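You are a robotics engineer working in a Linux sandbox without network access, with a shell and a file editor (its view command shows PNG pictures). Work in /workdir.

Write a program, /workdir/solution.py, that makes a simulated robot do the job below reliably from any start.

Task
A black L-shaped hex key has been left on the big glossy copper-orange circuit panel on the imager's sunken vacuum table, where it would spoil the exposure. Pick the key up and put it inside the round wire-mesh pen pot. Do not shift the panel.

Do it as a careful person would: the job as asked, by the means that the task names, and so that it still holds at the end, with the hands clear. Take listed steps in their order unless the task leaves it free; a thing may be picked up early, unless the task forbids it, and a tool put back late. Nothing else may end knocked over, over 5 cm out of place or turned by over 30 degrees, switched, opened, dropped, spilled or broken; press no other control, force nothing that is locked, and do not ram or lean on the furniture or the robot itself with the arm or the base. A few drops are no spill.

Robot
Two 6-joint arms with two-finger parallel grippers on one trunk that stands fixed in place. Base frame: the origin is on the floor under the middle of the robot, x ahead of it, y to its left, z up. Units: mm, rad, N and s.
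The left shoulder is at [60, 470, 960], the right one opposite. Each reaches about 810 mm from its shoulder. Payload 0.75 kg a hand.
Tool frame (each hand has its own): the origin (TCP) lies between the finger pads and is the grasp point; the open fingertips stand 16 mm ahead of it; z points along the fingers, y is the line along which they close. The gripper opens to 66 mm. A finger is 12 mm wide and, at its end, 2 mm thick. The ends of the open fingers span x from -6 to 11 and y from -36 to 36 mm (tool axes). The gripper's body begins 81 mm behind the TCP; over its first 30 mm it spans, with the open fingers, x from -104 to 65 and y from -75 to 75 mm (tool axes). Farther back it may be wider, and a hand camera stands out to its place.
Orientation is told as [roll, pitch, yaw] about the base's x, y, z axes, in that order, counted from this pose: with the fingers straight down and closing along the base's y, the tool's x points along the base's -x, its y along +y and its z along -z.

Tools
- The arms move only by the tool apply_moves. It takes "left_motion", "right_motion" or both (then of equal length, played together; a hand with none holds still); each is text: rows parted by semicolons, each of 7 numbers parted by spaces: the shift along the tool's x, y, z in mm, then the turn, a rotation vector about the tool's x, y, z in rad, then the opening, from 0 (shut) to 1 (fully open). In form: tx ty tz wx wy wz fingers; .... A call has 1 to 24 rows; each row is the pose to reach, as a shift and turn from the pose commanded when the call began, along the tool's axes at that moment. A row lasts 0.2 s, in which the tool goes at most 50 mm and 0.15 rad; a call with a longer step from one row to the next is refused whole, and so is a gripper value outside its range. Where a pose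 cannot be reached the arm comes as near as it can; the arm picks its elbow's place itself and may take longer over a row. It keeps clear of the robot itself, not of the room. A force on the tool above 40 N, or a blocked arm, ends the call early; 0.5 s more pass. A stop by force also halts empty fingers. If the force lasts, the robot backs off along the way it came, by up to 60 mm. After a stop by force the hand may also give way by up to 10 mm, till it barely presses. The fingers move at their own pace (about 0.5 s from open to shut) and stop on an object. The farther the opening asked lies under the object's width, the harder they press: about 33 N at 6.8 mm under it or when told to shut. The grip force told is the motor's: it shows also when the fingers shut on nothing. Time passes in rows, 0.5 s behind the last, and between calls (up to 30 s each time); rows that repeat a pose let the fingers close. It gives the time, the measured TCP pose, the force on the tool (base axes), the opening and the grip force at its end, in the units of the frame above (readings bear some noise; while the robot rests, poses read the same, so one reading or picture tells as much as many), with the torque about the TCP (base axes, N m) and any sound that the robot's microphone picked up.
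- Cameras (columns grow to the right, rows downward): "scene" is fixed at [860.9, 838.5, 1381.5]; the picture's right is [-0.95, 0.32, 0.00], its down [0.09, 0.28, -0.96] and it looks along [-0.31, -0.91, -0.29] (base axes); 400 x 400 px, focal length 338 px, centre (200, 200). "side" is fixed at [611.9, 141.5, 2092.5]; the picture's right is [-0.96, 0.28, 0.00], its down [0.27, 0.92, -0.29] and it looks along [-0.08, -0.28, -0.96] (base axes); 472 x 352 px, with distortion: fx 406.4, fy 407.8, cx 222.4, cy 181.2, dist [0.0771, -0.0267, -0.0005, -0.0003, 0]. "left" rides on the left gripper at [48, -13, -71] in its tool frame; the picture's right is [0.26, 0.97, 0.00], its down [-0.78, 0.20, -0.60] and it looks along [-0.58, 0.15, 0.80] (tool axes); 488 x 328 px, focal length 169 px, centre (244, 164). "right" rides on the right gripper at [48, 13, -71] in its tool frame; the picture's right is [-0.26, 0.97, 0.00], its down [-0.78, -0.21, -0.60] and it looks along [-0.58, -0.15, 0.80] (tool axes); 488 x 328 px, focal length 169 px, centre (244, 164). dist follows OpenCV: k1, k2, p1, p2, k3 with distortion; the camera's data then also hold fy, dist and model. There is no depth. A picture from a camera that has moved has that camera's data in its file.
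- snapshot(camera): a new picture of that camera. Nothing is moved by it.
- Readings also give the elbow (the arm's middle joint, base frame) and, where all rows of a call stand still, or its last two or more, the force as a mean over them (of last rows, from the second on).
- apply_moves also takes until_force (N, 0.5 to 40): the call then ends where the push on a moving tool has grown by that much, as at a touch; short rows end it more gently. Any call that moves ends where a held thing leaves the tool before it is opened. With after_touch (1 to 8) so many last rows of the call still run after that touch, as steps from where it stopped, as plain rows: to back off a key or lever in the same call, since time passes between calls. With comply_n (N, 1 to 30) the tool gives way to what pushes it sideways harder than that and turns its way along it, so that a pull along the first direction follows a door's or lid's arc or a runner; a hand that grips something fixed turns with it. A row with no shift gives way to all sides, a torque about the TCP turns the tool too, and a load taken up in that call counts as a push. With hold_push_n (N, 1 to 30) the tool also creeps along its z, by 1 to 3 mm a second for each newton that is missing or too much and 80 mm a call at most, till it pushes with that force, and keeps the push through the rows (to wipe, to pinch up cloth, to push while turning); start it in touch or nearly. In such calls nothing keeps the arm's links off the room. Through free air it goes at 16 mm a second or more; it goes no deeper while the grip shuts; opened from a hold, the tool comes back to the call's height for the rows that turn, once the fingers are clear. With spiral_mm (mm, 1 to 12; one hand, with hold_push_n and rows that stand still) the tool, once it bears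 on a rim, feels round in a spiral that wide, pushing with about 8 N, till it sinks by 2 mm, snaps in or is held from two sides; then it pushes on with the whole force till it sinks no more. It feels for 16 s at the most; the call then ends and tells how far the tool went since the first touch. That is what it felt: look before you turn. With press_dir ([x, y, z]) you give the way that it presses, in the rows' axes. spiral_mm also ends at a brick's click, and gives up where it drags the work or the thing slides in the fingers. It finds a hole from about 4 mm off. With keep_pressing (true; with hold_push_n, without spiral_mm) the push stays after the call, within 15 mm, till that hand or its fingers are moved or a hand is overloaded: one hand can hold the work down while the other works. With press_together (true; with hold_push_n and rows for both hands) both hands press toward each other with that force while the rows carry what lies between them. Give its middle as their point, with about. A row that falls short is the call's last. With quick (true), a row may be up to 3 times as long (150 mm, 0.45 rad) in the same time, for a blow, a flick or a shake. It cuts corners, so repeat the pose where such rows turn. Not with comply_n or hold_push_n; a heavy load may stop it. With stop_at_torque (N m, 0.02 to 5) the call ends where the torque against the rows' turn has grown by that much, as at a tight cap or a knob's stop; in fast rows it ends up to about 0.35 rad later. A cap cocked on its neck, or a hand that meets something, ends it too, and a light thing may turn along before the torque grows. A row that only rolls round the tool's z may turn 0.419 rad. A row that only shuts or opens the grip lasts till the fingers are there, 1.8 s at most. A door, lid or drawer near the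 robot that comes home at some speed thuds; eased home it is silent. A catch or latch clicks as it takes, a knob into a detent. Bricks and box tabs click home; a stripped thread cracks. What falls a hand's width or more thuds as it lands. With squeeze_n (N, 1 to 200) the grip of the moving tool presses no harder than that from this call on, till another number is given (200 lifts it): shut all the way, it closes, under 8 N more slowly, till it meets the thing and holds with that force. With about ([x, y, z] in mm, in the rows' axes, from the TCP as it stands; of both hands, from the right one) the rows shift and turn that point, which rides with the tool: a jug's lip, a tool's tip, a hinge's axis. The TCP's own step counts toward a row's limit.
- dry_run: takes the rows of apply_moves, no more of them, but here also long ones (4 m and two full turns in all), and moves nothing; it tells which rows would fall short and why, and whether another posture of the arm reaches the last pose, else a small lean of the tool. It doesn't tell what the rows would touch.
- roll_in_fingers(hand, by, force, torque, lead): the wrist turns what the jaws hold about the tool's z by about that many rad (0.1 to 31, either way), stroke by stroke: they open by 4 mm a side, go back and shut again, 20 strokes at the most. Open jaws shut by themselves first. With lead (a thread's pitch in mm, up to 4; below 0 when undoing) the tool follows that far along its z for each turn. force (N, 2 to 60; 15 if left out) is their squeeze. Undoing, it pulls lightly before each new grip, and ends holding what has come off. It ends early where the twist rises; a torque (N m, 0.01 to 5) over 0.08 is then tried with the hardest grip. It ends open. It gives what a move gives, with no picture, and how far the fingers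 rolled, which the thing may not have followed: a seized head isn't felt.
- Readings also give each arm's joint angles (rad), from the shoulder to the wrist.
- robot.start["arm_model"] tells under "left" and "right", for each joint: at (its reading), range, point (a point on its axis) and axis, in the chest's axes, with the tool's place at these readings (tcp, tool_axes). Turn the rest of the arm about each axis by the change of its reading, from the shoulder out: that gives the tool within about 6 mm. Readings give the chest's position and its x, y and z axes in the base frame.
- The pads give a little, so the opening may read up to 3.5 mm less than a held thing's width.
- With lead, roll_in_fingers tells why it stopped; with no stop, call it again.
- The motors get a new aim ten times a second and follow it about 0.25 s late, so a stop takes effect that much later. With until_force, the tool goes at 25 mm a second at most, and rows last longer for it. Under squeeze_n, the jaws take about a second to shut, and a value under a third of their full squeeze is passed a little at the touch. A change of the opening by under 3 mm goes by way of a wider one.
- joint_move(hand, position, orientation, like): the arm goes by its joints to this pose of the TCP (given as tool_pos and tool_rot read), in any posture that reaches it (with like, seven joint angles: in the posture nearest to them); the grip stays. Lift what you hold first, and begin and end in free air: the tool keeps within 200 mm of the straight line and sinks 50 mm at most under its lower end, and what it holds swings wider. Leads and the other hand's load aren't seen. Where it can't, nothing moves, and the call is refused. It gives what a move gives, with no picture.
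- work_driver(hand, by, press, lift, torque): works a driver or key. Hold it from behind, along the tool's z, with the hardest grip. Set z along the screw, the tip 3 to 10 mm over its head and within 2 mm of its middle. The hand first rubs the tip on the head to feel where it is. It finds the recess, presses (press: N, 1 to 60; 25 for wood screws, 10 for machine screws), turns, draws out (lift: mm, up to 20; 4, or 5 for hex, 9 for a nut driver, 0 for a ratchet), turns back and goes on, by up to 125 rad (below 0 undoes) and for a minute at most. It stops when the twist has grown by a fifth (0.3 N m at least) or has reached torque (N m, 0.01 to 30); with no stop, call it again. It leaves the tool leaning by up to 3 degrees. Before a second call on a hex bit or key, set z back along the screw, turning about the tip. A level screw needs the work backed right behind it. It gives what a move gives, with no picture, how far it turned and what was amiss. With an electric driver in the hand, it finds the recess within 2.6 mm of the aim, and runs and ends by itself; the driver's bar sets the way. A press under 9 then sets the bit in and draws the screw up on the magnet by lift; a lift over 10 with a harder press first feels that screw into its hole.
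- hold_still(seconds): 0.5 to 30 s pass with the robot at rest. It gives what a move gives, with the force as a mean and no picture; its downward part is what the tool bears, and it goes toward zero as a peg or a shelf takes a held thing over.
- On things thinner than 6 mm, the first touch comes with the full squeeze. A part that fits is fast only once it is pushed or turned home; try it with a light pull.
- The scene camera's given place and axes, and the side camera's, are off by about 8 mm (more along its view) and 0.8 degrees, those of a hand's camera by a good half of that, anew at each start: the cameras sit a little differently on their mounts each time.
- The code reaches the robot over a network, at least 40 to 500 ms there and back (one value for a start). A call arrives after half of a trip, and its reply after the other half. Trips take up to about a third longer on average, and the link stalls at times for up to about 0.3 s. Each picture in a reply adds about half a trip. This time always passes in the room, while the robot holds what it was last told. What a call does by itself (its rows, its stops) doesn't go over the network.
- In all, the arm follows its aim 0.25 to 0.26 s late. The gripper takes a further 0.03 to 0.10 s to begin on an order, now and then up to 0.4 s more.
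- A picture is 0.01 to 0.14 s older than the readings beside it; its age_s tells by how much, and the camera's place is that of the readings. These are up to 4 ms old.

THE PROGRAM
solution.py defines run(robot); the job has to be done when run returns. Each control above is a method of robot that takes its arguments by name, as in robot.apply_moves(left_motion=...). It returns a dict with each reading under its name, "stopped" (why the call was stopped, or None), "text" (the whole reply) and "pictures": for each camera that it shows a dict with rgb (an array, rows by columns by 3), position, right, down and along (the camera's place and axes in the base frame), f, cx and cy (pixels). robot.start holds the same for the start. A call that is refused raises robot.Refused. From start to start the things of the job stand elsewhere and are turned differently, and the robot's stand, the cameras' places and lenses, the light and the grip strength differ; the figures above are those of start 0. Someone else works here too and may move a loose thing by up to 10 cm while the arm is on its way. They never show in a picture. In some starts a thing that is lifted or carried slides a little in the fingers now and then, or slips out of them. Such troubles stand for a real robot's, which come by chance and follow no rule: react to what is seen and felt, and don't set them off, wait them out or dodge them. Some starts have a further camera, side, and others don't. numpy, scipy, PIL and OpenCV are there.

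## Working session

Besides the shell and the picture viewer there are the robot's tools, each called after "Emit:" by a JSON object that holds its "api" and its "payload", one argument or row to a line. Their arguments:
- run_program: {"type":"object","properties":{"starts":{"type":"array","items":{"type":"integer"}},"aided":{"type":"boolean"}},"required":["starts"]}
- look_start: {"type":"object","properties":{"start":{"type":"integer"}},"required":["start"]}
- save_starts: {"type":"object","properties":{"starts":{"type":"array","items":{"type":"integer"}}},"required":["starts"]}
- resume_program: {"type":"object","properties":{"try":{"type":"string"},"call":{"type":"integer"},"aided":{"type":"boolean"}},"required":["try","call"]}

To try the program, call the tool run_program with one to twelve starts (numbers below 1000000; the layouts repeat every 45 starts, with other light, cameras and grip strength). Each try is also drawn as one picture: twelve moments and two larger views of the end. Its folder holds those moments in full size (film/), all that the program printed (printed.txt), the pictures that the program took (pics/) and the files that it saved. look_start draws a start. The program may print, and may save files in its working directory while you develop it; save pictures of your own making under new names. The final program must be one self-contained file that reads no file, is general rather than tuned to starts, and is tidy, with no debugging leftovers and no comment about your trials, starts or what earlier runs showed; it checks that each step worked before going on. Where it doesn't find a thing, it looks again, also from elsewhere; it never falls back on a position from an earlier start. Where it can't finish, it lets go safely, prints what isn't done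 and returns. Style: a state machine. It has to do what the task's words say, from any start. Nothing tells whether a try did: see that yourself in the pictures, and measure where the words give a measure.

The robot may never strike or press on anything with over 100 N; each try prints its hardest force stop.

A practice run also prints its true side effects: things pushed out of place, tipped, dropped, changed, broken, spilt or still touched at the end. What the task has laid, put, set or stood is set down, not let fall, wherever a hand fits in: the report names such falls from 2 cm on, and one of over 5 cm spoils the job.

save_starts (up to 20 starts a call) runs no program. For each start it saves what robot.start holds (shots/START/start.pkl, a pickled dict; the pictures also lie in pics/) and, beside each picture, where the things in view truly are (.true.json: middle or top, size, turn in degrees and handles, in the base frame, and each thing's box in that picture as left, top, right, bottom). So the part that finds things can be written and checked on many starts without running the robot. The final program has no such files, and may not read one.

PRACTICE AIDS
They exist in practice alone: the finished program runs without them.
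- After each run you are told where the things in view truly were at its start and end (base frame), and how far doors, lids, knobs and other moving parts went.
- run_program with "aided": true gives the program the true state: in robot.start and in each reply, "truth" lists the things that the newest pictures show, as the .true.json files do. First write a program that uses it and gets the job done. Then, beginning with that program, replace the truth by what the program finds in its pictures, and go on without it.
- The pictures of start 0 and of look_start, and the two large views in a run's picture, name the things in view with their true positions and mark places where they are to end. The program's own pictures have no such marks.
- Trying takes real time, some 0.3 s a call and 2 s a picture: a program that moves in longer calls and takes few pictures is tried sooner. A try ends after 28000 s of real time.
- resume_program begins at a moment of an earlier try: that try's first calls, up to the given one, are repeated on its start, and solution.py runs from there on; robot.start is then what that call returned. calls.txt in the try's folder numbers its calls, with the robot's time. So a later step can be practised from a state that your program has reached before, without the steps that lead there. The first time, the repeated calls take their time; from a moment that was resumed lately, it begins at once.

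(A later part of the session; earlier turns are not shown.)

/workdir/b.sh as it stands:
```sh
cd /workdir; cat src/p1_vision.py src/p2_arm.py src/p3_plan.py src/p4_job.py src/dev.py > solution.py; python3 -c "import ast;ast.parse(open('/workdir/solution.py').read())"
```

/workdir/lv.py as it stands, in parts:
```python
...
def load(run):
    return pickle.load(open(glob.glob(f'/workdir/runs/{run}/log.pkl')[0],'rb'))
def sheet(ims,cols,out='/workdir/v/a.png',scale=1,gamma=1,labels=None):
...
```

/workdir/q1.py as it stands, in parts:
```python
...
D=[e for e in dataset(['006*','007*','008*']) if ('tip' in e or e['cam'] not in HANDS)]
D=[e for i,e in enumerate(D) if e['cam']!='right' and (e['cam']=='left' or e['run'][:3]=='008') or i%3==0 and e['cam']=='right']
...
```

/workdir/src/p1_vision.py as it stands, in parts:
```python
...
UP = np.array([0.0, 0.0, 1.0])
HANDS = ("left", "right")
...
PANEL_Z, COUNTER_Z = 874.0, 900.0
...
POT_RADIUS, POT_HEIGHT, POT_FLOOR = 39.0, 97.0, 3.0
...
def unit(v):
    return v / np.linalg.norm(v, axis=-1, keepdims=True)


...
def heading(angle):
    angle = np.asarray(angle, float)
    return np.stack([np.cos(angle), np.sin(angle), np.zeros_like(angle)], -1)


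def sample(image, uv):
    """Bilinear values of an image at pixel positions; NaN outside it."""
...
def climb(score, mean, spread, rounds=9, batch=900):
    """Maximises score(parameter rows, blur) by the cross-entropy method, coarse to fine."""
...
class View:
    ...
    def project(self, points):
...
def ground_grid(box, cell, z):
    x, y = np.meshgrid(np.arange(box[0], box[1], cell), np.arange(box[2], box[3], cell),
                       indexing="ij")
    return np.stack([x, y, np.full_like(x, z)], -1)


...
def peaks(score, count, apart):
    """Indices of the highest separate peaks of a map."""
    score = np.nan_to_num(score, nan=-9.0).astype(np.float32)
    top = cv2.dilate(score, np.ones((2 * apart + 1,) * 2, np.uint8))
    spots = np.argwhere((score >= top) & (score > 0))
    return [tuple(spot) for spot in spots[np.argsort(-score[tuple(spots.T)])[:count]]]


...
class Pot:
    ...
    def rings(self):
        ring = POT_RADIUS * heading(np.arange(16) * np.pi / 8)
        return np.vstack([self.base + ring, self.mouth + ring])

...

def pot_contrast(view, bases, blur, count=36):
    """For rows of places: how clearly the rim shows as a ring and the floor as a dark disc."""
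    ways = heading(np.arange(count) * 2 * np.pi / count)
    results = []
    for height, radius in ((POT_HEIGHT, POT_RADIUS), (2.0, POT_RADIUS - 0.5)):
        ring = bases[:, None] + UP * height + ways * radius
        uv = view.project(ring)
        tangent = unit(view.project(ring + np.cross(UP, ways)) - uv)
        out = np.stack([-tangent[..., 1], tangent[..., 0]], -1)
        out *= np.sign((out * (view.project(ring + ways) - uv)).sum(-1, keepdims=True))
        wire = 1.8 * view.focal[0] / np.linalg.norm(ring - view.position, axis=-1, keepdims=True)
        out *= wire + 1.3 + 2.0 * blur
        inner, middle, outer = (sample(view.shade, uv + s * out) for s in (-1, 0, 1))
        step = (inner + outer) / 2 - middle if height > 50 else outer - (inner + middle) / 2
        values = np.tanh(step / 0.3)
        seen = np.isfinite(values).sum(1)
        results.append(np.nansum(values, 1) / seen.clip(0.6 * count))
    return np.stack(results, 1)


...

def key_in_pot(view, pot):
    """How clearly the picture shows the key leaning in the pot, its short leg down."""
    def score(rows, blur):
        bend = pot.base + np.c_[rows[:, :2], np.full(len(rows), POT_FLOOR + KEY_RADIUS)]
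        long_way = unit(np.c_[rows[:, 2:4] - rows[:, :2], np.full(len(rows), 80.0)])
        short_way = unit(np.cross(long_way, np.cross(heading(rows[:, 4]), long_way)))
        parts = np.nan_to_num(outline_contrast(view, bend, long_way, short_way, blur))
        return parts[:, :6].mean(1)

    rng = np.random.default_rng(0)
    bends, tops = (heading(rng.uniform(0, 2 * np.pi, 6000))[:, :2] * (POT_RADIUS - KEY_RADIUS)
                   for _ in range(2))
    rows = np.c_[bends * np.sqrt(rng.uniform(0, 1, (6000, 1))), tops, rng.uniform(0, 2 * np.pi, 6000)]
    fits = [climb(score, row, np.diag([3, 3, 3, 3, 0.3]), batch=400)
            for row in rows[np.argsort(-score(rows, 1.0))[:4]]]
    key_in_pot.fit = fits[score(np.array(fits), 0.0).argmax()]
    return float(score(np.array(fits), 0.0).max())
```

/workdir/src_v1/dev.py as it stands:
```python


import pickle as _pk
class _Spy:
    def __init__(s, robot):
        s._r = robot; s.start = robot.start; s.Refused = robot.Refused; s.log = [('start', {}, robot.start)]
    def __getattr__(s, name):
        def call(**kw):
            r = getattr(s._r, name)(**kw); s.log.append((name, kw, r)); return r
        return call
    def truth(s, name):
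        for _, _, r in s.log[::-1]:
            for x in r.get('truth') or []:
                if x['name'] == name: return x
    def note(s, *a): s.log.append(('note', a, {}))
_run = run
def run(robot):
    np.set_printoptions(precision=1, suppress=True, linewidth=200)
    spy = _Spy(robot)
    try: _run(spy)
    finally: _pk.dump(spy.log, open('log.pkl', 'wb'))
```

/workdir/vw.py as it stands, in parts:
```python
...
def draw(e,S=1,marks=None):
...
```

```bash
cd /workdir && cat src/p4_job.py src/dev.py
```

```text
# ---------------------------------------------------------------------------- the job

KEY_SEEN, KEY_FAINT, KEY_STANDS, POT_SEEN = 0.45, 0.3, 0.45, 0.3      # least scores of the fits
MAX_STEPS, MAX_SETBACKS = 80, 8


class GiveUp(Exception):
    """The job cannot be finished."""


class Job:
    """The state machine. Each state does one step, checks it and returns the next state."""

    def __init__(self, robot):
        self.robot = robot
        self.arms = [Arm(robot, name) for name in HANDS]
        self.fixed_cameras = [name for name in robot.start["pictures"] if name not in HANDS]
        self.yaw = room_yaw(View(robot.start["pictures"]["scene"]))
        self.overviews = []
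        self.counter = self.pot = self.key = None
        self.lead = None                # where to look for the key first
        self.grasp = self.laid = None   # the planned grasp, and where it will lay the key
        self.load = None                # the held key's points, from the fingertips in tool axes
        self.insertion = None
        self.setbacks = 0

    @property
    def holder(self):
        return next((arm for arm in self.arms if arm.holding), None)

    def nearest_arm(self, point):
        return min(self.arms, key=lambda arm: np.linalg.norm(arm.shoulder - point))

    # ---- moving

    def travel(self, arm, tip, axes):
        """Takes a hand to a pose, with the other one out of its way."""
        for other in self.arms:
            if other is not arm:
                self.park(other)
        self.fly(arm, np.array(tip, float), axes)

    def fly(self, arm, tip, axes):
        """Takes a hand to a pose, over everything that stands on the station."""
        self.withdraw(arm, SAFE_Z)
        way = way_up(arm, tip, axes, SAFE_Z)[::-1] + [tip]
        for place in way:
            arm.move(place, axes, 40 if place is way[0] and not arm.holding else 22)

    @staticmethod
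    def withdraw(arm, height):
        for place in way_up(arm, arm.aim, arm.tilt @ arm.aim_axes, height):
            arm.move(place, None, 22)

    def park(self, arm):
        home = arm.shoulder + [240, 0, 200]
        if np.linalg.norm(arm.aim - home) > 40:
            self.fly(arm, home, leaning(0, 0))

    @staticmethod
    def settle(arm, tip, axes, rounds=2):
        """Moves until the fingertips themselves, not only their aim, are over the place."""
        arm.move(tip, axes, 15)
        for _ in range(rounds):
            miss = (tip - arm.tip) * [1, 1, 0]
            if np.linalg.norm(miss) > 2:
                arm.move(arm.aim + miss.clip(-8, 8), None, 10)

    @staticmethod
    def rise(arm, height):
        """Raises the fingertips to a height; the soft arm hangs well under a rising aim."""
        for extra in (15, 3, 3):
            if arm.tip[2] < height - 4:
                goal = arm.aim[2] + height - arm.tip[2] + extra
                for place in way_up(arm, arm.aim, arm.tilt @ arm.aim_axes, goal):
                    arm.move(place, None, 10)

    @staticmethod
    def touch_down(arm, tip, doubt):
        """Lowers the hand until something bears it, then takes the weight off."""
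        drift = (arm.aim - arm.tip).clip(-4, 4) * [1, 1, 0]
        arm.move(tip + drift + UP * 7, None, 8)
        for _ in range(int(doubt + 25) // 2):
            before = arm.tip
            miss = ((tip - before) * [0.5, 0.5, 0]).clip(-1.5, 1.5) * (before[2] > tip[2] + 3)
            arm.move(arm.aim + miss - UP * 2.5, None, 5)
            lag = arm.tip[2] - arm.aim[2]
            if before[2] - arm.tip[2] < 0.7 and lag > (4 if arm.tip[2] < tip[2] + 4 else 10):
                arm.move(arm.aim + UP * lag * 0.9, None, 5)
                return
            if arm.tip[2] < tip[2] - doubt:
                break
        raise Blocked("nothing bears the hand where a surface should be")

    def set_down(self, laid):
        """Lays the held key flat on the surface, lets go and lifts the hand."""
        arm = self.holder
        tip, axes = self.grasp.pose(laid)
        self.rise(arm, CARRY_Z)
        arm.move(np.r_[tip[:2], arm.aim[2]], axes, 15)
        arm.look(self.yaw)
        arm.move(np.r_[tip[:2], CARRY_Z], axes, 12)
        self.touch_down(arm, tip, 16)
        arm.holding, self.key, self.lead = False, laid, laid.middle
        arm.set_opening(20)
        self.rise(arm, CARRY_Z)

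    # ---- looking

    def look_at(self, point, **options):
        """A hand camera's view of the point, or None where no hand gets to see it."""
        arm = self.holder or self.nearest_arm(point)
        pose = viewing_pose(arm, point, **options)
        if pose is None:
            return None
        if not arm.holding:
            arm.opening = 1.0
        self.travel(arm, *pose)
        return arm.look(self.yaw)

    def places_to_look(self, lead, search):
        """The last known place, then what the wide views suggest, then the whole workspace."""
        if lead is not None:
            yield lead, 0.0
            yield lead, 0.5
        views = [View(self.robot.snapshot(camera=name)["pictures"][name]) for name in self.fixed_cameras]
        views += self.overviews * (lead is None)
        likely = list(likeliest_places([thing for view in views for thing in search(view, REACHABLE)]))
        scan = list(ground_grid(REACHABLE, 170, COUNTER_Z)[1:, 1:].reshape(-1, 3) - [85, 85, 0])
        middle = lead if lead is not None else likely[0] if likely else scan[0]
        scan.sort(key=lambda point: np.linalg.norm(point - middle))
        for point, swing in [(p, s) for s in (0.0, -0.5) for p in likely[:3]] + [(p, 0.0) for p in scan]:
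            yield point, swing

    def seek(self, lead, search, least_score):
        """Looks closely at one place after another until the search finds its thing."""
        for point, swing in self.places_to_look(lead, search):
            view = self.look_at(point, swing=swing)
            found = search(view, box_around(point, 160)) if view else []
            if found and found[0].score > least_score:
                return found[0]
        return None

    def refit_key(self, view, shift, height_doubt):
        """The key in a new view: where it was, unless it shows better somewhere near."""
        key = fit_key(view, self.key, shift, height_doubt)
        if key.score < KEY_SEEN:
            for other in search_key(view, box_around(key.middle, 160), self.counter)[:1]:
                if other.score > max(KEY_SEEN, key.score + 0.15):
                    return other
        return key

    def key_has_moved(self, key):
        return key.side != self.key.side or np.abs(key.points() - self.key.points()).max() > 22

    # ---- states

    def survey(self):
        """Each hand's camera looks over its half of the station."""
        self.overviews = []
        for arm in self.arms:
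            arm.opening = 1.0
            for x, z, lean in ((300, 1150, 0), (460, 1130, 18)):
                self.travel(arm, [x, arm.sign * 190, z], leaning(0, np.radians(lean)))
                self.overviews.append(arm.look(self.yaw))
        self.counter = Counter(self.overviews)
        return self.find_pot

    def find_pot(self):
        pot = self.seek(self.pot and self.pot.middle, search_pot, POT_SEEN)
        if pot is None:
            raise GiveUp("the pen pot was not found")
        if self.pot is None:
            self.counter = Counter(self.overviews, pot)
        self.pot = pot
        return self.carry_to_pot if self.holder else self.find_key

    def find_key(self):
        self.key = self.seek(self.lead, lambda view, box: search_key(view, box, self.counter), KEY_SEEN)
        if self.key is None:
            raise GiveUp("the hex key was not found")
        self.lead = self.key.middle
        return self.choose_grasp

    def choose_grasp(self):
        """Takes the key for the pot if it lies right for that; else plans to lay it so."""
        taker = self.nearest_arm(self.pot.base)
        if self.counter.margin(self.key.middle) > 0:
            for self.grasp in upright_grasps(taker):
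                if self.grasp.comfort(self.key, self.pot, self.counter) > 0.15:
                    return self.approach
        plan = plan_relay(lifting_grasps(self.arms), self.key, taker, self.pot, self.counter)
        if plan is None:
            raise GiveUp("no hand can take the key where it lies")
        self.grasp, self.laid = plan
        return self.approach

    def approach(self):
        """Steers the open fingers in by sight."""
        grasp, arm = self.grasp, self.grasp.arm
        arm.opening = GRASP_WIDTH / FULL_WIDTH
        self.travel(arm, grasp.stations(self.key)[0], grasp.pose(self.key)[1])
        for step, (shift, height_doubt) in enumerate(((8, 6), (3, 4), (3, 4))):
            if step:
                self.settle(arm, grasp.stations(self.key)[1], grasp.pose(self.key)[1], 1)
            key = self.refit_key(arm.look(self.yaw), shift, height_doubt)
            if key.score < KEY_FAINT:
                return self.find_key
            moved = self.key_has_moved(key)
            self.key, self.lead = key, key.middle
            if moved:
                return self.choose_grasp
        return self.pinch

    def pinch(self):
        """Sets the fingertips on the surface on both sides of the key and closes them."""
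        grasp, arm = self.grasp, self.grasp.arm
        tip, axes = grasp.pose(self.key)
        self.settle(arm, np.r_[tip[:2], arm.aim[2] - 8], axes, 1)
        self.touch_down(arm, tip, 14)
        key = self.refit_key(arm.look(self.yaw), 2, 2)
        if key.score > KEY_SEEN and self.key_has_moved(key):
            self.key, self.lead = key, key.middle
            self.rise(arm, CARRY_Z)
            return self.choose_grasp
        arm.set_opening(0)
        if not EMPTY_WIDTH < arm.width < 3 * KEY_RADIUS:
            raise Blocked("the fingers did not close on the key")
        self.key, self.grasp = grasp.gripped(self.key), replace(grasp, skew=0.0)
        self.load = (self.key.points() - tip) @ axes
        arm.holding = True
        self.rise(arm, CARRY_Z)
        return self.carry_to_pot if grasp.upright else self.lay_down

    def lay_down(self):
        arm = self.holder
        self.set_down(self.laid)
        arm.move(self.grasp.stations(self.key)[0], None, 20)
        key = self.refit_key(arm.look(self.yaw), 6, 5)
        if key.score < KEY_SEEN:
            return self.find_key
        self.key, self.lead = key, key.middle
        return self.choose_grasp

    def carry_to_pot(self):
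        """Turns the key upright and brings it to just short of the pot."""
        arm = self.holder
        self.insertion = plan_insertion(arm, self.load, self.pot)
        if self.insertion is None:
            raise GiveUp("the hand cannot reach into the pot")
        place = sighting_place(self.insertion[0], self.load, self.pot)
        self.withdraw(arm, place[2] + 15)
        arm.move(place + UP * 15, self.insertion[0], 15)
        found = search_pot(arm.look(self.yaw), box_around(self.pot.base, 130))
        if not found or found[0].score < POT_SEEN:
            return self.find_pot
        moved = np.linalg.norm((found[0].base - self.pot.base)[:2]) > 25
        self.pot = found[0]
        return self.carry_to_pot if moved else self.stand_in_pot

    def stand_in_pot(self):
        """Lowers the key's short leg through the mouth to the floor, and lets go."""
        arm = self.holder
        above, inside = self.insertion
        self.settle(arm, sighting_place(above, self.load, self.pot), above, 0)
        pot = fit_pot(arm.look(self.yaw), self.pot, 4)
        if pot.score < POT_SEEN:
            return self.carry_to_pot
        self.pot = pot
        self.settle(arm, over_mouth(above, self.load, pot, 30), above)
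        arm.look(self.yaw)
        self.settle(arm, over_mouth(above, self.load, pot, -15), above, 1)
        tip = pot.base + stand_offset(inside, self.load)[0]
        self.settle(arm, tip + UP * 30, inside, 1)
        pot = fit_pot(arm.look(self.yaw), pot, 3)
        if pot.score < POT_SEEN / 2:
            self.rise(arm, over_mouth(arm.axes, self.load, self.pot, 20)[2])
            return self.carry_to_pot
        tip = pot.base + stand_offset(arm.axes, self.load)[0]
        self.touch_down(arm, tip, 20)
        arm.holding, self.lead = False, pot.base
        arm.set_opening(RELEASE_WIDTH)
        self.rise(arm, pot.mouth[2] + 50)
        return self.check

    def check(self):
        """Looks down into the pot for the key."""
        for swing in (0.0, 0.6):
            view = self.look_at(self.pot.middle, leans=range(4, 60, 7), swing=swing)
            if view and key_in_pot(view, fit_pot(view, self.pot)) > KEY_STANDS:
                return None
        return self.find_key

    def recover(self):
        """After a slip or a blocked move: frees the hands and takes the job up again."""
        self.setbacks += 1
        if self.setbacks > MAX_SETBACKS:
            raise GiveUp("too many moves went wrong")
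        if self.holder:
            self.rise(self.holder, CARRY_Z)
            return self.carry_to_pot if self.grasp.upright else self.lay_down
        for arm in self.arms:
            if arm.width < RELEASE_WIDTH:
                arm.set_opening(RELEASE_WIDTH)
            self.rise(arm, CARRY_Z)
        return self.survey if self.counter is None else self.find_key if self.pot else self.find_pot

    def work(self):
        state = self.survey
        for _ in range(MAX_STEPS):
            try:
                state = state()
            except Slipped:
                if self.holder:
                    self.lead = np.r_[self.holder.tip[:2], COUNTER_Z]
                    self.holder.holding = False
                state = self.recover
            except (Blocked, self.robot.Refused):
                state = self.recover
            if state is None:
                return
        raise GiveUp("the key would not go into the pot")

    def clear_hands(self):
        """Puts a key that is still held back where it was taken, and parks both arms."""
        if self.holder:
            tip, axes = self.grasp.pose(self.key)
            self.fly(self.holder, np.r_[tip[:2], CARRY_Z], axes)
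            self.set_down(self.key)
        for arm in self.arms:
            self.park(arm)


def run(robot):
    job = Job(robot)
    try:
        job.work()
        print("The hex key stands in the pen pot.")
    except GiveUp as reason:
        print("Not done: the hex key is not in the pen pot; %s." % reason)
    try:
        job.clear_hands()
    except (Blocked, Slipped, robot.Refused) as trouble:
        print("Not done: the arms are not parked. %s" % trouble)


import pickle as _pk, time as _tm, traceback as _tb
_LOG = []
def _note(*a): _LOG.append(('note', a, {}))
def _say(*a): _note('say', ' '.join(str(np.round(x, 2)) if isinstance(x, (float, np.ndarray, np.floating)) else str(x) for x in a))
class _Spy:
    def __init__(s, robot):
        s._r = robot; s.start = robot.start; s.Refused = robot.Refused; _LOG.append(('start', {}, robot.start))
    def __getattr__(s, name):
        def call(**kw):
            r = getattr(s._r, name)(**kw); _LOG.append((name, kw, r)); return r
        return call
def _truth(name):
    for _, _, r in _LOG[::-1]:
        for x in r.get('truth') or []:
            if x['name'] == name: return x
def _wrap(owner, name, after, before=None):
    f = owner[name] if isinstance(owner, dict) else getattr(owner, name)
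    static = not isinstance(owner, dict) and isinstance(owner.__dict__[name], staticmethod)
    def g(*a, **k):
        if before: before(*a)
        t = _tm.process_time()
        try: r = f(*a, **k)
        except Exception as e:
            _say('EXC', name, repr(e)[:200]); raise
        if after: after(r, _tm.process_time() - t, *a)
        return r
    g.__name__ = name
    if isinstance(owner, dict): owner[name] = g
    else: setattr(owner, name, staticmethod(g) if static else g)
def _kd(k): return '%s %.0f %+d s%.2f' % (k.bend.round(), np.degrees(k.yaw) % 360, k.side, k.score)
def _pd(p): return '%s s%.2f' % (p.base.round(), p.score)
def _kt():
    t = _truth('large hex key')
    return t and 'TRUE %s yaw %s tilt %s' % (t['centre'], t['yaw'], t['tilt'])
def _install():
    G = globals()
    for n in 'survey find_pot find_key choose_grasp approach pinch lay_down carry_to_pot stand_in_pot check recover'.split():
        _wrap(Job, n, None, lambda *a, n=n: _say('STATE', n))
    _wrap(Arm, 'look', lambda v, t, arm, yaw: _note('view', arm.name, v.position, v.axes, arm.tip, arm.width, arm.mount, arm.tilt, arm.axes, arm.holding))
    def sk(r, t, view, box, *a):
        _say('search_key %.1fs' % t, 'wide' if box[1] - box[0] > 400 else 'near', '|'.join(_kd(k) for k in r))
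        if box[1] - box[0] < 400 and r: _note('key', r[0].bend, r[0].yaw, r[0].side, r[0].score)
    _wrap(G, 'search_key', sk)
    def sp(r, t, view, box, *a):
        _say('search_pot %.1fs' % t, 'wide' if box[1] - box[0] > 400 else 'near', '|'.join(_pd(k) for k in r))
        if box[1] - box[0] < 400 and r: _note('pot', r[0].base, r[0].score)
    _wrap(G, 'search_pot', sp)
    def rk(k, t, job, *a): _say('refit', _kd(k), _kt()); _note('key', k.bend, k.yaw, k.side, k.score)
    _wrap(Job, 'refit_key', rk)
    def fp(p, t, view, guess, *a):
        if guess.score: _say('fit_pot', _pd(p), _kt()); _note('pot', p.base, p.score)
    _wrap(G, 'fit_pot', fp)
    _wrap(G, 'key_in_pot', lambda r, t, *a: _say('key_in_pot', r, _kt()))
    _wrap(G, 'plan_relay', lambda r, t, *a: _say('relay %.1fs' % t, r and _kd(r[1])))
    def pi(r, t, arm, load, pot):
        _say('insertion %.1fs' % t, r and ('leans', [round(np.degrees(np.arccos(-m[2, 2]))) for m in r], 'room', round(stand_offset(r[1], load)[1], 1))); _note('load', load)
    _wrap(G, 'plan_insertion', pi)
    def cg(r, t, job):
        g = job.grasp; _say('grasp', g.arm.name, 'LS'[not g.on_long_leg], g.towards, round(np.degrees(g.lean)), g.skew, g.upright, 'comfort', g.comfort(job.key, job.pot, job.counter)); _note('counter', job.counter.inland)
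    _wrap(Job, 'choose_grasp', cg)
    _wrap(Job, 'touch_down', lambda r, t, arm, tip, d: _say('touched', arm.tip - tip, 'F', arm.reading[arm.name + '_contact_force']))
_run = run
def run(robot):
    np.set_printoptions(precision=1, suppress=True, linewidth=200)
    _install()
    try: _run(_Spy(robot))
    except Exception: _say('CRASH', _tb.format_exc()); raise
    finally: _pk.dump(_LOG, open('log.pkl', 'wb'))
```

```bash
cd /workdir && cat ds.py q1.py q2.py vw.py say.py; ls runs; cat k1.py
```

```text
import sys,glob,os; from vw import *; import solution as S
def dataset(pats):
    out=[]
    for run in sorted(os.path.basename(p) for pat in pats for p in glob.glob('runs/'+pat)):
        V=views(run); H=[e for e in V if 'tip' in e]
        tr=V[-1]['truth']; pot=S.Pot(np.array(tr['pen pot']['centre'])-[0,0,49.])
        ov=[e['v'] for e in H if e['kind']=='sview'] or [e['v'] for e in H[:4]]
        C=S.Counter(ov,pot); C0=S.Counter(ov)
        for e in V:
            e['C']=C; e['C0']=C0; e['pot']=pot; e['over']=any(e['v'] is o for o in ov); e['key']=e['truth'].get('large hex key') or [x for x in V if 'large hex key' in x['truth']][0]['truth']['large hex key']
        out+=V
    return out
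def kcentre(k): return k.bend+k.long_way*44.8+k.short_way*15.8
from ds import *
import pickle; from multiprocessing import Pool
D=[e for e in dataset(['006*','007*','008*']) if ('tip' in e or e['cam'] not in HANDS)]
D=[e for i,e in enumerate(D) if e['cam']!='right' and (e['cam']=='left' or e['run'][:3]=='008') or i%3==0 and e['cam']=='right']
def one(i):
    e=D[i]; v=e['v']; vis=np.isfinite(sample(v.shade,v.project(e['pot'].rings()))).mean()
    return i,vis,S.search_pot(v,REACHABLE,6),(S.fit_pot(v,e['pot'],8 if e['cam'] in HANDS else 20) if vis>0.4 else None)
if __name__=='__main__':
    with Pool(2) as P: R=P.map(one,range(len(D)))
    pickle.dump(R,open('q1.pkl','wb'))
from q1 import *
from scipy.optimize import minimize
np.set_printoptions(precision=2,suppress=True,linewidth=170)
R=pickle.load(open('q1.pkl','rb'))
W=heading(np.arange(36)*np.pi/18)
def feats(e,p):
    v=e['v']; b=p.base; rim,floor=pot_contrast(v,b[None],0.,60)[0]
    m=lambda x,d=0: np.nan_to_num(x,nan=d).mean()
    wall=np.concatenate([b+UP*h+W*POT_RADIUS for h in(25,50,75)])
    grain=m(np.tanh(sample(v.grain,v.project(wall))/0.04),.3)
    white=max(np.nanpercentile(v.green,90),190) if 0 else np.nanpercentile(sample(v.green,v.project(b+W*70)),80)
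    near=(W@unit((v.position-b)*[1,1,0]))>0
    out=sample(v.green,v.project(b+W[near]*55)); disc=sample(v.green,v.project(np.concatenate([b+UP*3+W*r for r in(10,20,30)])))
    pale=m(np.tanh((out-170)/30)); mid=m(np.tanh((np.nanmedian(out)-disc-30)/30))
    cen=np.nanmedian(disc) if np.isfinite(disc).any() else 0
    return [rim,floor,grain,pale,mid,m(np.tanh((disc-45)/20)),np.clip(e['C0'].margin(b),-60,0)/60]
X=[];Y=[];I=[];miss=[]
for i,vis,ps,tp in R:
    e=D[i]; tol=25 if e['cam'] in HANDS else 55
    d=[np.linalg.norm((p.base-e['pot'].base)[:2]) for p in ps]
    good=tp is not None and vis>0.6 and e['v'].position[2]>1080
    if good and min(d)>tol: miss.append((e['run'][9:],e['cam'][0],round(e['t']),round(tp.score,2)))
    for p,dd in zip(ps,d):
        if dd>90: X.append(feats(e,p));Y.append(0);I.append((i,p))
    if good: X.append(feats(e,tp));Y.append(1);I.append((i,tp))
X=np.nan_to_num(np.array(X));Y=np.array(Y); print(Y.sum(),len(Y),'missed',miss)
for l in(1,0): print(np.percentile(X[Y==l],[2,10,50,90,98],axis=0))
N='rim floor grain pale mid notdark margin'.split()
def lr(names):
    A=np.c_[X[:,[N.index(n) for n in names]],np.ones(len(Y))]
    w=minimize(lambda w:np.logaddexp(0,-(2*Y-1)*(A@w)).sum()+0.01*(w[:-1]**2).sum(),np.zeros(A.shape[1])).x; z=A@w
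    print(names,(w/np.abs(w[0])).round(2),'miss',((z<0)&(Y==1)).sum(),'fp',((z>0)&(Y==0)).sum(),'loss %.0f'%np.logaddexp(0,-(2*Y-1)*z).sum())
for n in('rim floor','rim floor grain','rim floor pale','rim floor mid','rim floor grain pale','rim floor grain mid','rim floor grain pale mid','rim floor margin','rim floor grain pale mid notdark margin'): lr(n.split())
import sys; sys.path.insert(0,'src')
from p1_vision import *; from lv import *
def views(run):
    L=load(run); out=[];t=0; tr={}
    for i,(n,a,r) in enumerate(L):
        t=r.get('t',t)
        now={x['name']:x for x in r.get('truth') or []}; tr={**tr,**now}
        if n=='snapshot':
            v=View(r['pictures'][a['camera']]); e=dict(v=v,cam=a['camera'],t=t,truth=tr,now=now,marks=[],pic=r['pictures'][a['camera']],run=run); out.append(e)
        if n=='note' and a[0] in('view','sview'):
            if a[0]=='sview': e=[o for o in out if o['pic']['rgb'] is a[8]['rgb']][0]
            v=e['v']; e.update(tip=a[4],width=a[5],mount=a[6],tilt=a[7],kind=a[0],holding=len(a)>9 and a[9])
            v.position=a[6] if a[6] is not None else np.array([48,13 if a[1]=='right' else -13,-70.]); s=1 if a[1]=='left' else -1
            c0=L[0][2]; R=Rotation.from_euler('xyz',c0[a[1]+'_tool_rot']).as_matrix()@np.diag([-1.,1,-1]); v.axes=R.T@View(c0['pictures'][a[1]]).axes
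            for side in(-1,1):
                for solid in(FINGER,CARRIAGE): v.hide((solid+[0,max(a[5],0)/2,0])*[1,side,1])
            v.position,v.axes=a[2],a[3]
        if n=='note' and a[0] in('key','pot'): e['marks'].append(a)
    return out
def draw(e,S=1,marks=None):
    v=e['v'];im=cv2.resize(v.rgb.astype('uint8'),None,fx=S,fy=S,interpolation=cv2.INTER_CUBIC)
    def line(X,c):
        uv=(v.project(X)+.5)*S-.5; uv=uv[np.isfinite(uv).all(1)]
        if len(uv): cv2.polylines(im,[(uv*8).clip(-1e6,1e6).astype(np.int32)],False,c,1,cv2.LINE_AA,3)
    for a in (e['marks'] if marks is None else marks):
        if a[0]=='key':
            k=Key(a[1],a[2],a[3]); line([k.bend+k.long_way*KEY_LONG,k.bend,k.bend+k.short_way*KEY_SHORT],(0,255,255))
        else:
            for h in(2,POT_HEIGHT): line(a[1]+UP*h+POT_RADIUS*heading(np.linspace(0,6.3,50)),(0,160,255))
    return im
if __name__=='__main__':
    V=[];rows=328
    for spec in sys.argv[1:]:
        if spec.isdigit(): rows=int(spec); continue
        run,t0,t1=spec.split(':'); V+=[e for e in views(run) if float(t0)<=e['t']<=float(t1) and e['cam'] in HANDS]
    sheet([draw(e)[:rows] for e in V],4,labels=['%s %s %.0f'%(e['run'][9:],e['cam'],e['t']) for e in V],scale=.85)
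import sys,re; from lv import load
L=load(sys.argv[1]); pat=sys.argv[2] if len(sys.argv)>2 else '.'; t=0
for n,a,r in L:
    t=r.get('t',t)
    if r.get('stopped'): print(t,'STOPPED',r['stopped'])
    if n=='note' and a[0]=='say' and re.search(pat,a[1]): print('%.0f'%t,re.sub(r"'name': 'large hex key', |'size': \[96.0, 38.0, 6.0\], |, 'box.*",'',a[1]))
003_start0
004_start0
004_start11
004_start23
005_start0
006_start0
006_start1
006_start12
006_start6
007_start12
007_start24
007_start6
007_start7
008_start45
008_start48
008_start50
008_start55
008_start56
008_start61
008_start63
008_start64
008_start66
008_start68
008_start71
008_start74
from ds import *
import pickle; from multiprocessing import Pool
D=[e for e in dataset(['006*','007*','008*']) if e['cam'] in HANDS and 'tip' in e and e['key']['tilt']<2 and e['key']['centre'][2]<906 and e['width']>20]
def one(i):
    e=D[i]; v=e['v']; c=np.array(e['key']['centre'])
    look=v.position+v.axes[:,2]*0; 
    uv=v.project(c); vis=np.isfinite(sample(v.shade,v.project(c+np.array([[0,0,0],[-16,-44,0],[-16,44,0],[16,-44,0]])))).mean()
    box=REACHABLE if e['over'] else box_around(c if vis>0.5 else e['pot'].base,200)
    return i,vis,S.search_key(v,box,e['C'],8)
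if __name__=='__main__':
    with Pool(2) as P: R=P.map(one,range(len(D)))
    pickle.dump(R,open('k1.pkl','wb'))
    ims=[]
    for e in D:
        if e['over'] and e['run'][:3]=='008' and (not ims or last!=e['run']): last=e['run']; C=e['C']; ims.append(cv2.resize((((C.inland>0)*150+C.on_station(C.ground)*80).astype('uint8'))[::-1,::-1],None,fx=1,fy=1))
    sheet(ims,6)
```

View /workdir/start0/pics/000_side.png

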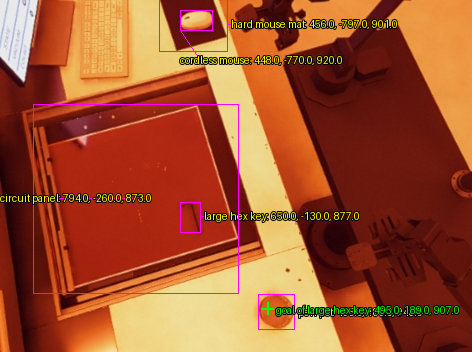

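```bash
cd /workdir && export OMP_NUM_THREADS=1 && timeout 500 python3 q2.py
```

```text
106 1263 missed [('12', 'l', 7, 0.26), ('6', 'l', 42, 0.33), ('48', 'l', 3, 0.4), ('48', 'r', 25, 0.16), ('48', 'l', 43, 0.42), ('50', 'r', 25, 0.3), ('68', 'l', 7, 0.24), ('68', 'r', 32, 0.1), ('74', 'l', 45, 0.18)]
[[ 0.11  0.1   0.53 -0.34  0.8   0.33 -0.9 ]
 [ 0.25  0.18  0.62 -0.08  0.92  0.45 -0.85]
 [ 0.57  0.36  0.82  0.51  1.    0.8  -0.75]
 [ 0.8   0.64  0.93  0.94  1.    0.98 -0.58]
 [ 0.85  0.74  0.96  0.97  1.    1.   -0.26]]
[[ 0.    0.01  0.15 -1.   -0.82 -0.91 -1.  ]
 [ 0.01  0.12  0.24 -1.   -0.71 -0.74 -1.  ]
 [ 0.19  0.28  0.39 -0.33  0.06 -0.07 -0.92]
 [ 0.4   0.51  0.64  0.31  0.97  0.7   0.  ]
 [ 0.6   0.68  0.82  0.64  1.    0.97  0.  ]]
['rim', 'floor'] [ 1.    0.68 -0.83] miss 54 fp 21 loss 192
['rim', 'floor', 'grain'] [ 1.    1.02  1.57 -2.05] miss 31 fp 20 loss 117
['rim', 'floor', 'pale'] [ 1.    0.81  0.47 -0.94] miss 28 fp 15 loss 103
['rim', 'floor', 'mid'] [ 1.    0.71  0.71 -1.36] miss 18 fp 8 loss 89
['rim', 'floor', 'grain', 'pale'] [ 1.    0.91  1.77  0.72 -2.17] miss 8 fp 9 loss 43
['rim', 'floor', 'grain', 'mid'] [ 1.    0.97  1.12  0.69 -2.17] miss 10 fp 9 loss 54
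['rim', 'floor', 'grain', 'pale', 'mid'] [ 1.    0.9   1.32  0.5   0.34 -2.08] miss 8 fp 8 loss 38
['rim', 'floor', 'margin'] [ 1.    0.67  0.19 -0.68] miss 52 fp 21 loss 183
['rim', 'floor', 'grain', 'pale', 'mid', 'notdark', 'margin'] [ 1.    0.86  1.24  0.27  0.37  0.38  0.29 -1.95] miss 6 fp 3 loss 27/workdir/q2.py:14: RuntimeWarning: All-NaN slice encountered
  pale=m(np.tanh((out-170)/30)); mid=m(np.tanh((np.nanmedian(out)-disc-30)/30))
numpy/lib/_nanfunctions_impl.py:1406: RuntimeWarning: All-NaN slice encountered
  return _nanquantile_unchecked(
```

```bash
cd /workdir && export OMP_NUM_THREADS=1 && cat lv.py && cat > q3.py <<'E'
from q1 import *
R=pickle.load(open('q1.pkl','rb'))
ims=[];lab=[]
for i,vis,ps,tp in R:
    e=D[i]
    if tp is None or vis<0.6 or e['cam'] not in HANDS: continue
    v=e['v']; uv=v.project(tp.rings()); c=np.nanmean(uv,0); r=max(np.nanmax(abs(uv-c))*1.6,30)
    M=np.array([[70/r,0,70-c[0]*70/r],[0,70/r,70-c[1]*70/r]])
    ims.append(cv2.warpAffine(v.rgb.astype('uint8'),M,(140,140),flags=cv2.INTER_CUBIC)); lab.append('%s%s%.0f %.2f'%(e['run'][9:],e['cam'][0],e['t'],tp.score))
print(len(ims)); sheet(ims[::2][:55],11,labels=lab[::2][:55])
E
timeout 500 python3 q3.py
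```

```text
import pickle,sys,cv2,numpy as np,glob
def load(run):
    return pickle.load(open(glob.glob(f'/workdir/runs/{run}/log.pkl')[0],'rb'))
def sheet(ims,cols,out='/workdir/v/a.png',scale=1,gamma=1,labels=None):
    ims=[cv2.resize(i,None,fx=scale,fy=scale,interpolation=cv2.INTER_CUBIC if scale>1 else cv2.INTER_AREA) if scale!=1 else i for i in ims]
    H=max(i.shape[0] for i in ims);W=max(i.shape[1] for i in ims)
    rows=(len(ims)+cols-1)//cols
    M=np.zeros((rows*H,cols*W,3),np.uint8)
    for i,im in enumerate(ims):
        if im.ndim==2: im=np.dstack([im]*3)
        M[i//cols*H:i//cols*H+im.shape[0],i%cols*W:i%cols*W+im.shape[1]]=im
        cv2.putText(M,str(labels[i] if labels else i),(i%cols*W+3,i//cols*H+16),0,0.5,(0,255,0),2)
    M=(255*(M/255.)**gamma).astype('uint8')
    cv2.imwrite(out,M[:,:,::-1])
85
```

View /workdir/v/a.png

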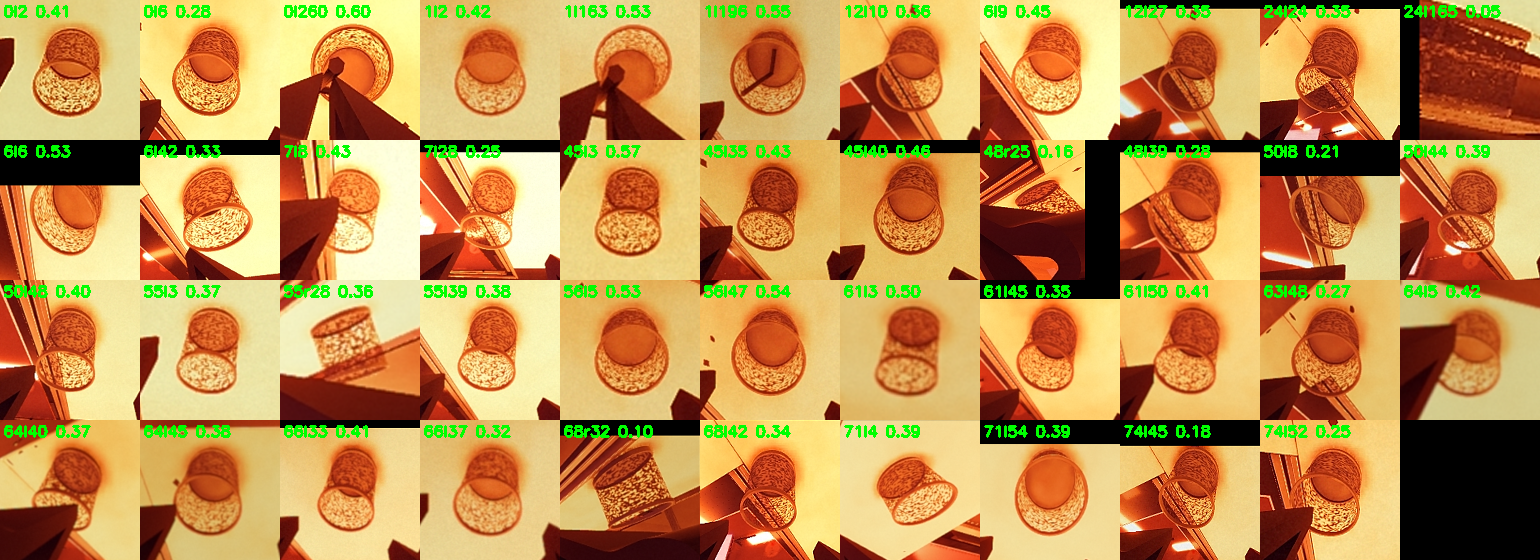

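```bash
cd /workdir && export OMP_NUM_THREADS=1 && python3 - <<'E'
s=open('src/p1_vision.py').read()
a=s.index('def pot_contrast'); b=s.index('def key_in_pot')
s=s[:a]+'''def seen_mean(values, share=0.6):
    """Row means over what is in view, diluted where less than this share is."""
    return np.nansum(values, -1) / np.isfinite(values).sum(-1).clip(share * values.shape[-1])


def pot_contrast(view, bases, blur, count):
    """For rows of places: how clearly the rim shows as a ring and the floor as a dark disc."""
    ways = heading(np.arange(count) * 2 * np.pi / count)
    results = []
    for height, radius in ((POT_HEIGHT, POT_RADIUS), (2.0, POT_RADIUS - 0.5)):
        ring = bases[:, None] + UP * height + ways * radius
        uv = view.project(ring)
        tangent = unit(view.project(ring + np.cross(UP, ways)) - uv)
        out = np.stack([-tangent[..., 1], tangent[..., 0]], -1)
        out *= np.sign((out * (view.project(ring + ways) - uv)).sum(-1, keepdims=True))
        wire = 1.8 * view.focal[0] / np.linalg.norm(ring - view.position, axis=-1, keepdims=True)
        out *= wire + 1.3 + 2.0 * blur
        inner, middle, outer = (sample(view.shade, uv + s * out) for s in (-1, 0, 1))
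        step = (inner + outer) / 2 - middle if height > 50 else outer - (inner + middle) / 2
        results.append(seen_mean(np.tanh(step / 0.3)))
    return np.stack(results, 1)


def pot_cues(view, bases, blur=0.0, count=48):
    ways = heading(np.arange(count) * 2 * np.pi / count)
    wall = np.vstack([UP * height + ways * POT_RADIUS for height in (25, 50, 75)])
    grain = sample(view.grain, view.project(bases[:, None] + wall))
    disc = sample(view.green, view.project(bases[:, None] + np.vstack([ways * 14, ways * 28])))
    ray = view.position - bases
    apron = heading(np.arctan2(ray[:, 1], ray[:, 0])[:, None] + np.linspace(-1.6, 1.6, count // 2))
    counter = sample(view.green, view.project(bases[:, None] + 56 * apron))
    floor = seen_mean(disc, 0.01)[:, None]
    return np.c_[pot_contrast(view, bases, blur, count), seen_mean(np.tanh(grain / 0.04)),
                 seen_mean(np.tanh((counter - 170) / 30)), seen_mean(np.tanh((counter - floor - 30) / 30)),
                 seen_mean(np.tanh((disc - 45) / 20))]


POT_WEIGHTS = np.array([1, 0.9, 1.25, 0.3, 0.4, 0.35]) / 4.2


def pot_score(view, bases, blur=0.0, count=48):
    return pot_cues(view, bases, blur, count) @ POT_WEIGHTS


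def fit_pot(view, guess, shift=6.0, height_doubt=5.0):
    def score(rows, blur):
        fit = pot_contrast(view, rows, blur, 60) @ [0.6, 0.4]
        return fit - 0.004 * ((rows[:, 2] - guess.base[2]) / height_doubt) ** 2

    ray = guess.middle - view.position
    spread = np.array([[shift, 0, 0], [0, shift, 0], ray / ray[2] * height_doubt])
    base = climb(score, guess.base, spread, batch=500)
    return Pot(base, float(pot_score(view, base[None])[0]))


def search_pot(view, box, count=3):
    """Fits of the most pot-like shapes that stand on the counter, best first."""
    ground = ground_grid(box, 5.0, COUNTER_Z)
    score = np.array([pot_score(view, row, 0.6, 24) for row in ground])
    return sorted((fit_pot(view, Pot(ground[i])) for i in peaks(score, count, 6)),
                  key=lambda pot: -pot.score)


'''+s[b:]
open('src/p1_vision.py','w').write(s)
E
bash b.sh; time timeout 550 python3 q1.py
cat > q2.py <<'E'
from q1 import *
from scipy.optimize import minimize
np.set_printoptions(precision=2,suppress=True,linewidth=170)
R=pickle.load(open('q1.pkl','rb'))
X=[];Y=[];I=[];miss=[]
for i,vis,ps,tp in R:
    e=D[i]; tol=25 if e['cam'] in HANDS else 55
    d=[np.linalg.norm((p.base-e['pot'].base)[:2]) for p in ps]
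    good=tp is not None and vis>0.6 and e['v'].position[2]>1080
    if good and (min(d)>tol or d[0]>tol): miss.append((e['run'][9:],e['cam'][:2],round(e['t']),round(tp.score,2),round(ps[0].score,2),int(np.argmin(d)),round(min(d))))
    for p,dd in zip(ps,d):
        if dd>90: X.append(S.pot_cues(e['v'],p.base[None])[0]);Y.append(0);I.append((i,p))
    if good: X.append(S.pot_cues(e['v'],tp.base[None])[0]);Y.append(1);I.append((i,tp))
X=np.nan_to_num(np.array(X));Y=np.array(Y); print(Y.sum(),len(Y),'missed',miss)
for l in(1,0): print(np.percentile(np.c_[X,X@S.POT_WEIGHTS][Y==l],[0,2,10,50,90,98,100],axis=0))
N='rim floor grain pale mid notdark'.split()
def lr(names):
    A=np.c_[X[:,[N.index(n) for n in names]],np.ones(len(Y))]
    w=minimize(lambda w:np.logaddexp(0,-(2*Y-1)*(A@w)).sum()+0.01*(w[:-1]**2).sum(),np.zeros(A.shape[1])).x; z=A@w
    print(names,(w/np.abs(w[0])).round(2),'miss',((z<0)&(Y==1)).sum(),'fp',((z>0)&(Y==0)).sum(),'loss %.0f'%np.logaddexp(0,-(2*Y-1)*z).sum())
for n in('rim floor grain pale','rim floor grain mid','rim floor grain pale mid','rim floor grain mid notdark','rim floor grain pale mid notdark'): lr(n.split())
z=X@S.POT_WEIGHTS
for l,o in((1,np.argsort(z)),(0,np.argsort(-z))):
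    print([(D[I[j][0]]['run'][9:],D[I[j][0]]['cam'][:2],round(D[I[j][0]]['t']),round(z[j],2),I[j][1].base[:2].round().tolist()) for j in o if Y[j]==l][:14])
E
timeout 200 python3 q2.py
```

```text
106 1229 missed []
[[-0.   -0.05  0.5  -0.47 -0.12  0.1   0.43]
 [ 0.05  0.08  0.55 -0.4   0.27  0.32  0.53]
 [ 0.25  0.17  0.64 -0.01  0.61  0.5   0.56]
 [ 0.57  0.35  0.85  0.65  0.99  0.81  0.65]
 [ 0.79  0.65  0.94  0.94  1.    0.99  0.72]
 [ 0.87  0.74  0.96  0.98  1.    1.    0.76]
 [ 0.9   0.8   0.98  0.99  1.    1.    0.78]]
[[-0.05 -0.66  0.   -1.   -0.96 -0.97 -0.18]
 [-0.01 -0.05  0.   -1.   -0.76 -0.81  0.01]
 [ 0.    0.01  0.12 -0.62 -0.46 -0.4   0.13]
 [ 0.13  0.22  0.44  0.24  0.42  0.42  0.3 ]
 [ 0.4   0.48  0.74  0.76  0.84  0.98  0.42]
 [ 0.62  0.67  0.86  0.95  0.99  1.    0.49]
 [ 0.99  0.95  1.    0.99  1.    1.    0.64]]
['rim', 'floor', 'grain', 'pale'] [ 1.    0.92  1.62  0.59 -2.21] miss 17 fp 14 loss 68
['rim', 'floor', 'grain', 'mid'] [ 1.    0.68  1.48  0.96 -2.47] miss 11 fp 8 loss 44
['rim', 'floor', 'grain', 'pale', 'mid'] [ 1.    0.68  1.5   0.15  0.81 -2.43] miss 9 fp 9 loss 43
['rim', 'floor', 'grain', 'mid', 'notdark'] [ 1.    0.61  1.62  0.92  0.52 -2.82] miss 4 fp 3 loss 28
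['rim', 'floor', 'grain', 'pale', 'mid', 'notdark'] [ 1.    0.58  1.59 -0.18  1.09  0.59 -2.89] miss 4 fp 3 loss 27
[('68', 'ri', 32, np.float64(0.43), [508.0, 93.0]), ('68', 'si', 14, np.float64(0.51), [497.0, 83.0]), ('74', 'le', 45, np.float64(0.53), [439.0, 156.0]), ('12', 'le', 7, np.float64(0.53), [475.0, 127.0]), ('64', 'le', 45, np.float64(0.54), [408.0, 155.0]), ('48', 'le', 39, np.float64(0.54), [500.0, 98.0]), ('74', 'sc', 13, np.float64(0.55), [404.0, 115.0]), ('1', 'le', 166, np.float64(0.55), [440.0, 210.0]), ('50', 'si', 16, np.float64(0.55), [520.0, 87.0]), ('48', 'le', 43, np.float64(0.56), [499.0, 100.0]), ('66', 'le', 2, np.float64(0.56), [448.0, 319.0]), ('12', 'le', 27, np.float64(0.56), [469.0, 133.0]), ('64', 'le', 5, np.float64(0.57), [407.0, 155.0]), ('50', 'ri', 25, np.float64(0.58), [502.0, 73.0])]
[('7', 'le', 177, np.float64(0.64), [551.0, -461.0]), ('7', 'le', 52, np.float64(0.59), [353.0, -293.0]), ('0', 'le', 2, np.float64(0.59), [810.0, 13.0]), ('0', 'le', 229, np.float64(0.57), [523.0, -596.0]), ('7', 'le', 177, np.float64(0.57), [505.0, -351.0]), ('0', 'le', 226, np.float64(0.57), [511.0, -494.0]), ('0', 'le', 112, np.float64(0.56), [524.0, -443.0]), ('0', 'le', 109, np.float64(0.56), [503.0, -321.0]), ('7', 'le', 183, np.float64(0.55), [556.0, -524.0]), ('0', 'le', 109, np.float64(0.55), [521.0, -460.0]), ('7', 'le', 46, np.float64(0.54), [777.0, -462.0]), ('0', 'le', 185, np.float64(0.54), [521.0, -643.0]), ('0', 'le', 184, np.float64(0.53), [502.0, -584.0]), ('0', 'le', 185, np.float64(0.53), [622.0, -1053.0])]
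real	2m2.968s
user	3m52.262s
sys	0m1.631s
```

```bash
cd /workdir && export OMP_NUM_THREADS=1 && python3 - <<'E'
s=open('src/p1_vision.py').read()
a=s.index('def pot_cues'); b=s.index('def fit_pot')
s=s[:a]+'''def pot_score(view, bases, blur=0.0, count=48):
    """For rows of places: a pot shows a rim, a grainy wall and a dusky floor on a paler counter."""
    ways = heading(np.arange(count) * 2 * np.pi / count)
    wall = np.vstack([UP * height + ways * POT_RADIUS for height in (25, 50, 75)])
    grain = sample(view.grain, view.project(bases[:, None] + wall))
    disc = sample(view.green, view.project(bases[:, None] + np.vstack([ways * 14, ways * 28])))
    ray = view.position - bases
    apron = heading(np.arctan2(ray[:, 1], ray[:, 0])[:, None] + np.linspace(-1.6, 1.6, count // 2))
    paler = sample(view.green, view.project(bases[:, None] + 56 * apron)) - seen_mean(disc, 0.01)[:, None]
    return (pot_contrast(view, bases, blur, count) @ [0.22, 0.13]
            + 0.34 * seen_mean(np.tanh(grain / 0.04))
            + 0.20 * seen_mean(np.tanh((paler - 30) / 30))
            + 0.11 * seen_mean(np.tanh((disc - 45) / 20)))


'''+s[b:]
open('src/p1_vision.py','w').write(s)
E
bash b.sh; cat > q4.py <<'E'
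from q1 import *
R=pickle.load(open('q1.pkl','rb'))
T=[];F=[]
for i,vis,ps,tp in R:
    e=D[i]
    if tp is not None and vis>0.6: T.append((S.pot_score(e['v'],tp.base[None])[0],i,tp))
    for p in ps:
        if np.linalg.norm((p.base-e['pot'].base)[:2])>90: F.append((S.pot_score(e['v'],p.base[None])[0],i,p))
T.sort(key=lambda x:x[0]);F.sort(key=lambda x:-x[0])
ims=[];lab=[]
for z,i,tp in T[:11]+F[:11]:
    e=D[i];v=e['v']; uv=v.project(tp.rings()); c=np.nanmean(uv,0); r=max(np.nanmax(abs(uv-c))*1.6,30)
    M=np.array([[70/r,0,70-c[0]*70/r],[0,70/r,70-c[1]*70/r]])
    ims.append(cv2.warpAffine(draw(e,1,[('pot',tp.base)]),M,(140,140),flags=cv2.INTER_CUBIC)); lab.append('%s%s%.0f %.2f'%(e['run'][9:],e['cam'][0],e['t'],z))
sheet(ims,11,labels=lab); print(np.percentile([t[0] for t in T],[5,10,50]))
E
timeout 500 python3 q4.py
```

```text
[0.60179759 0.62433064 0.71905821]
```

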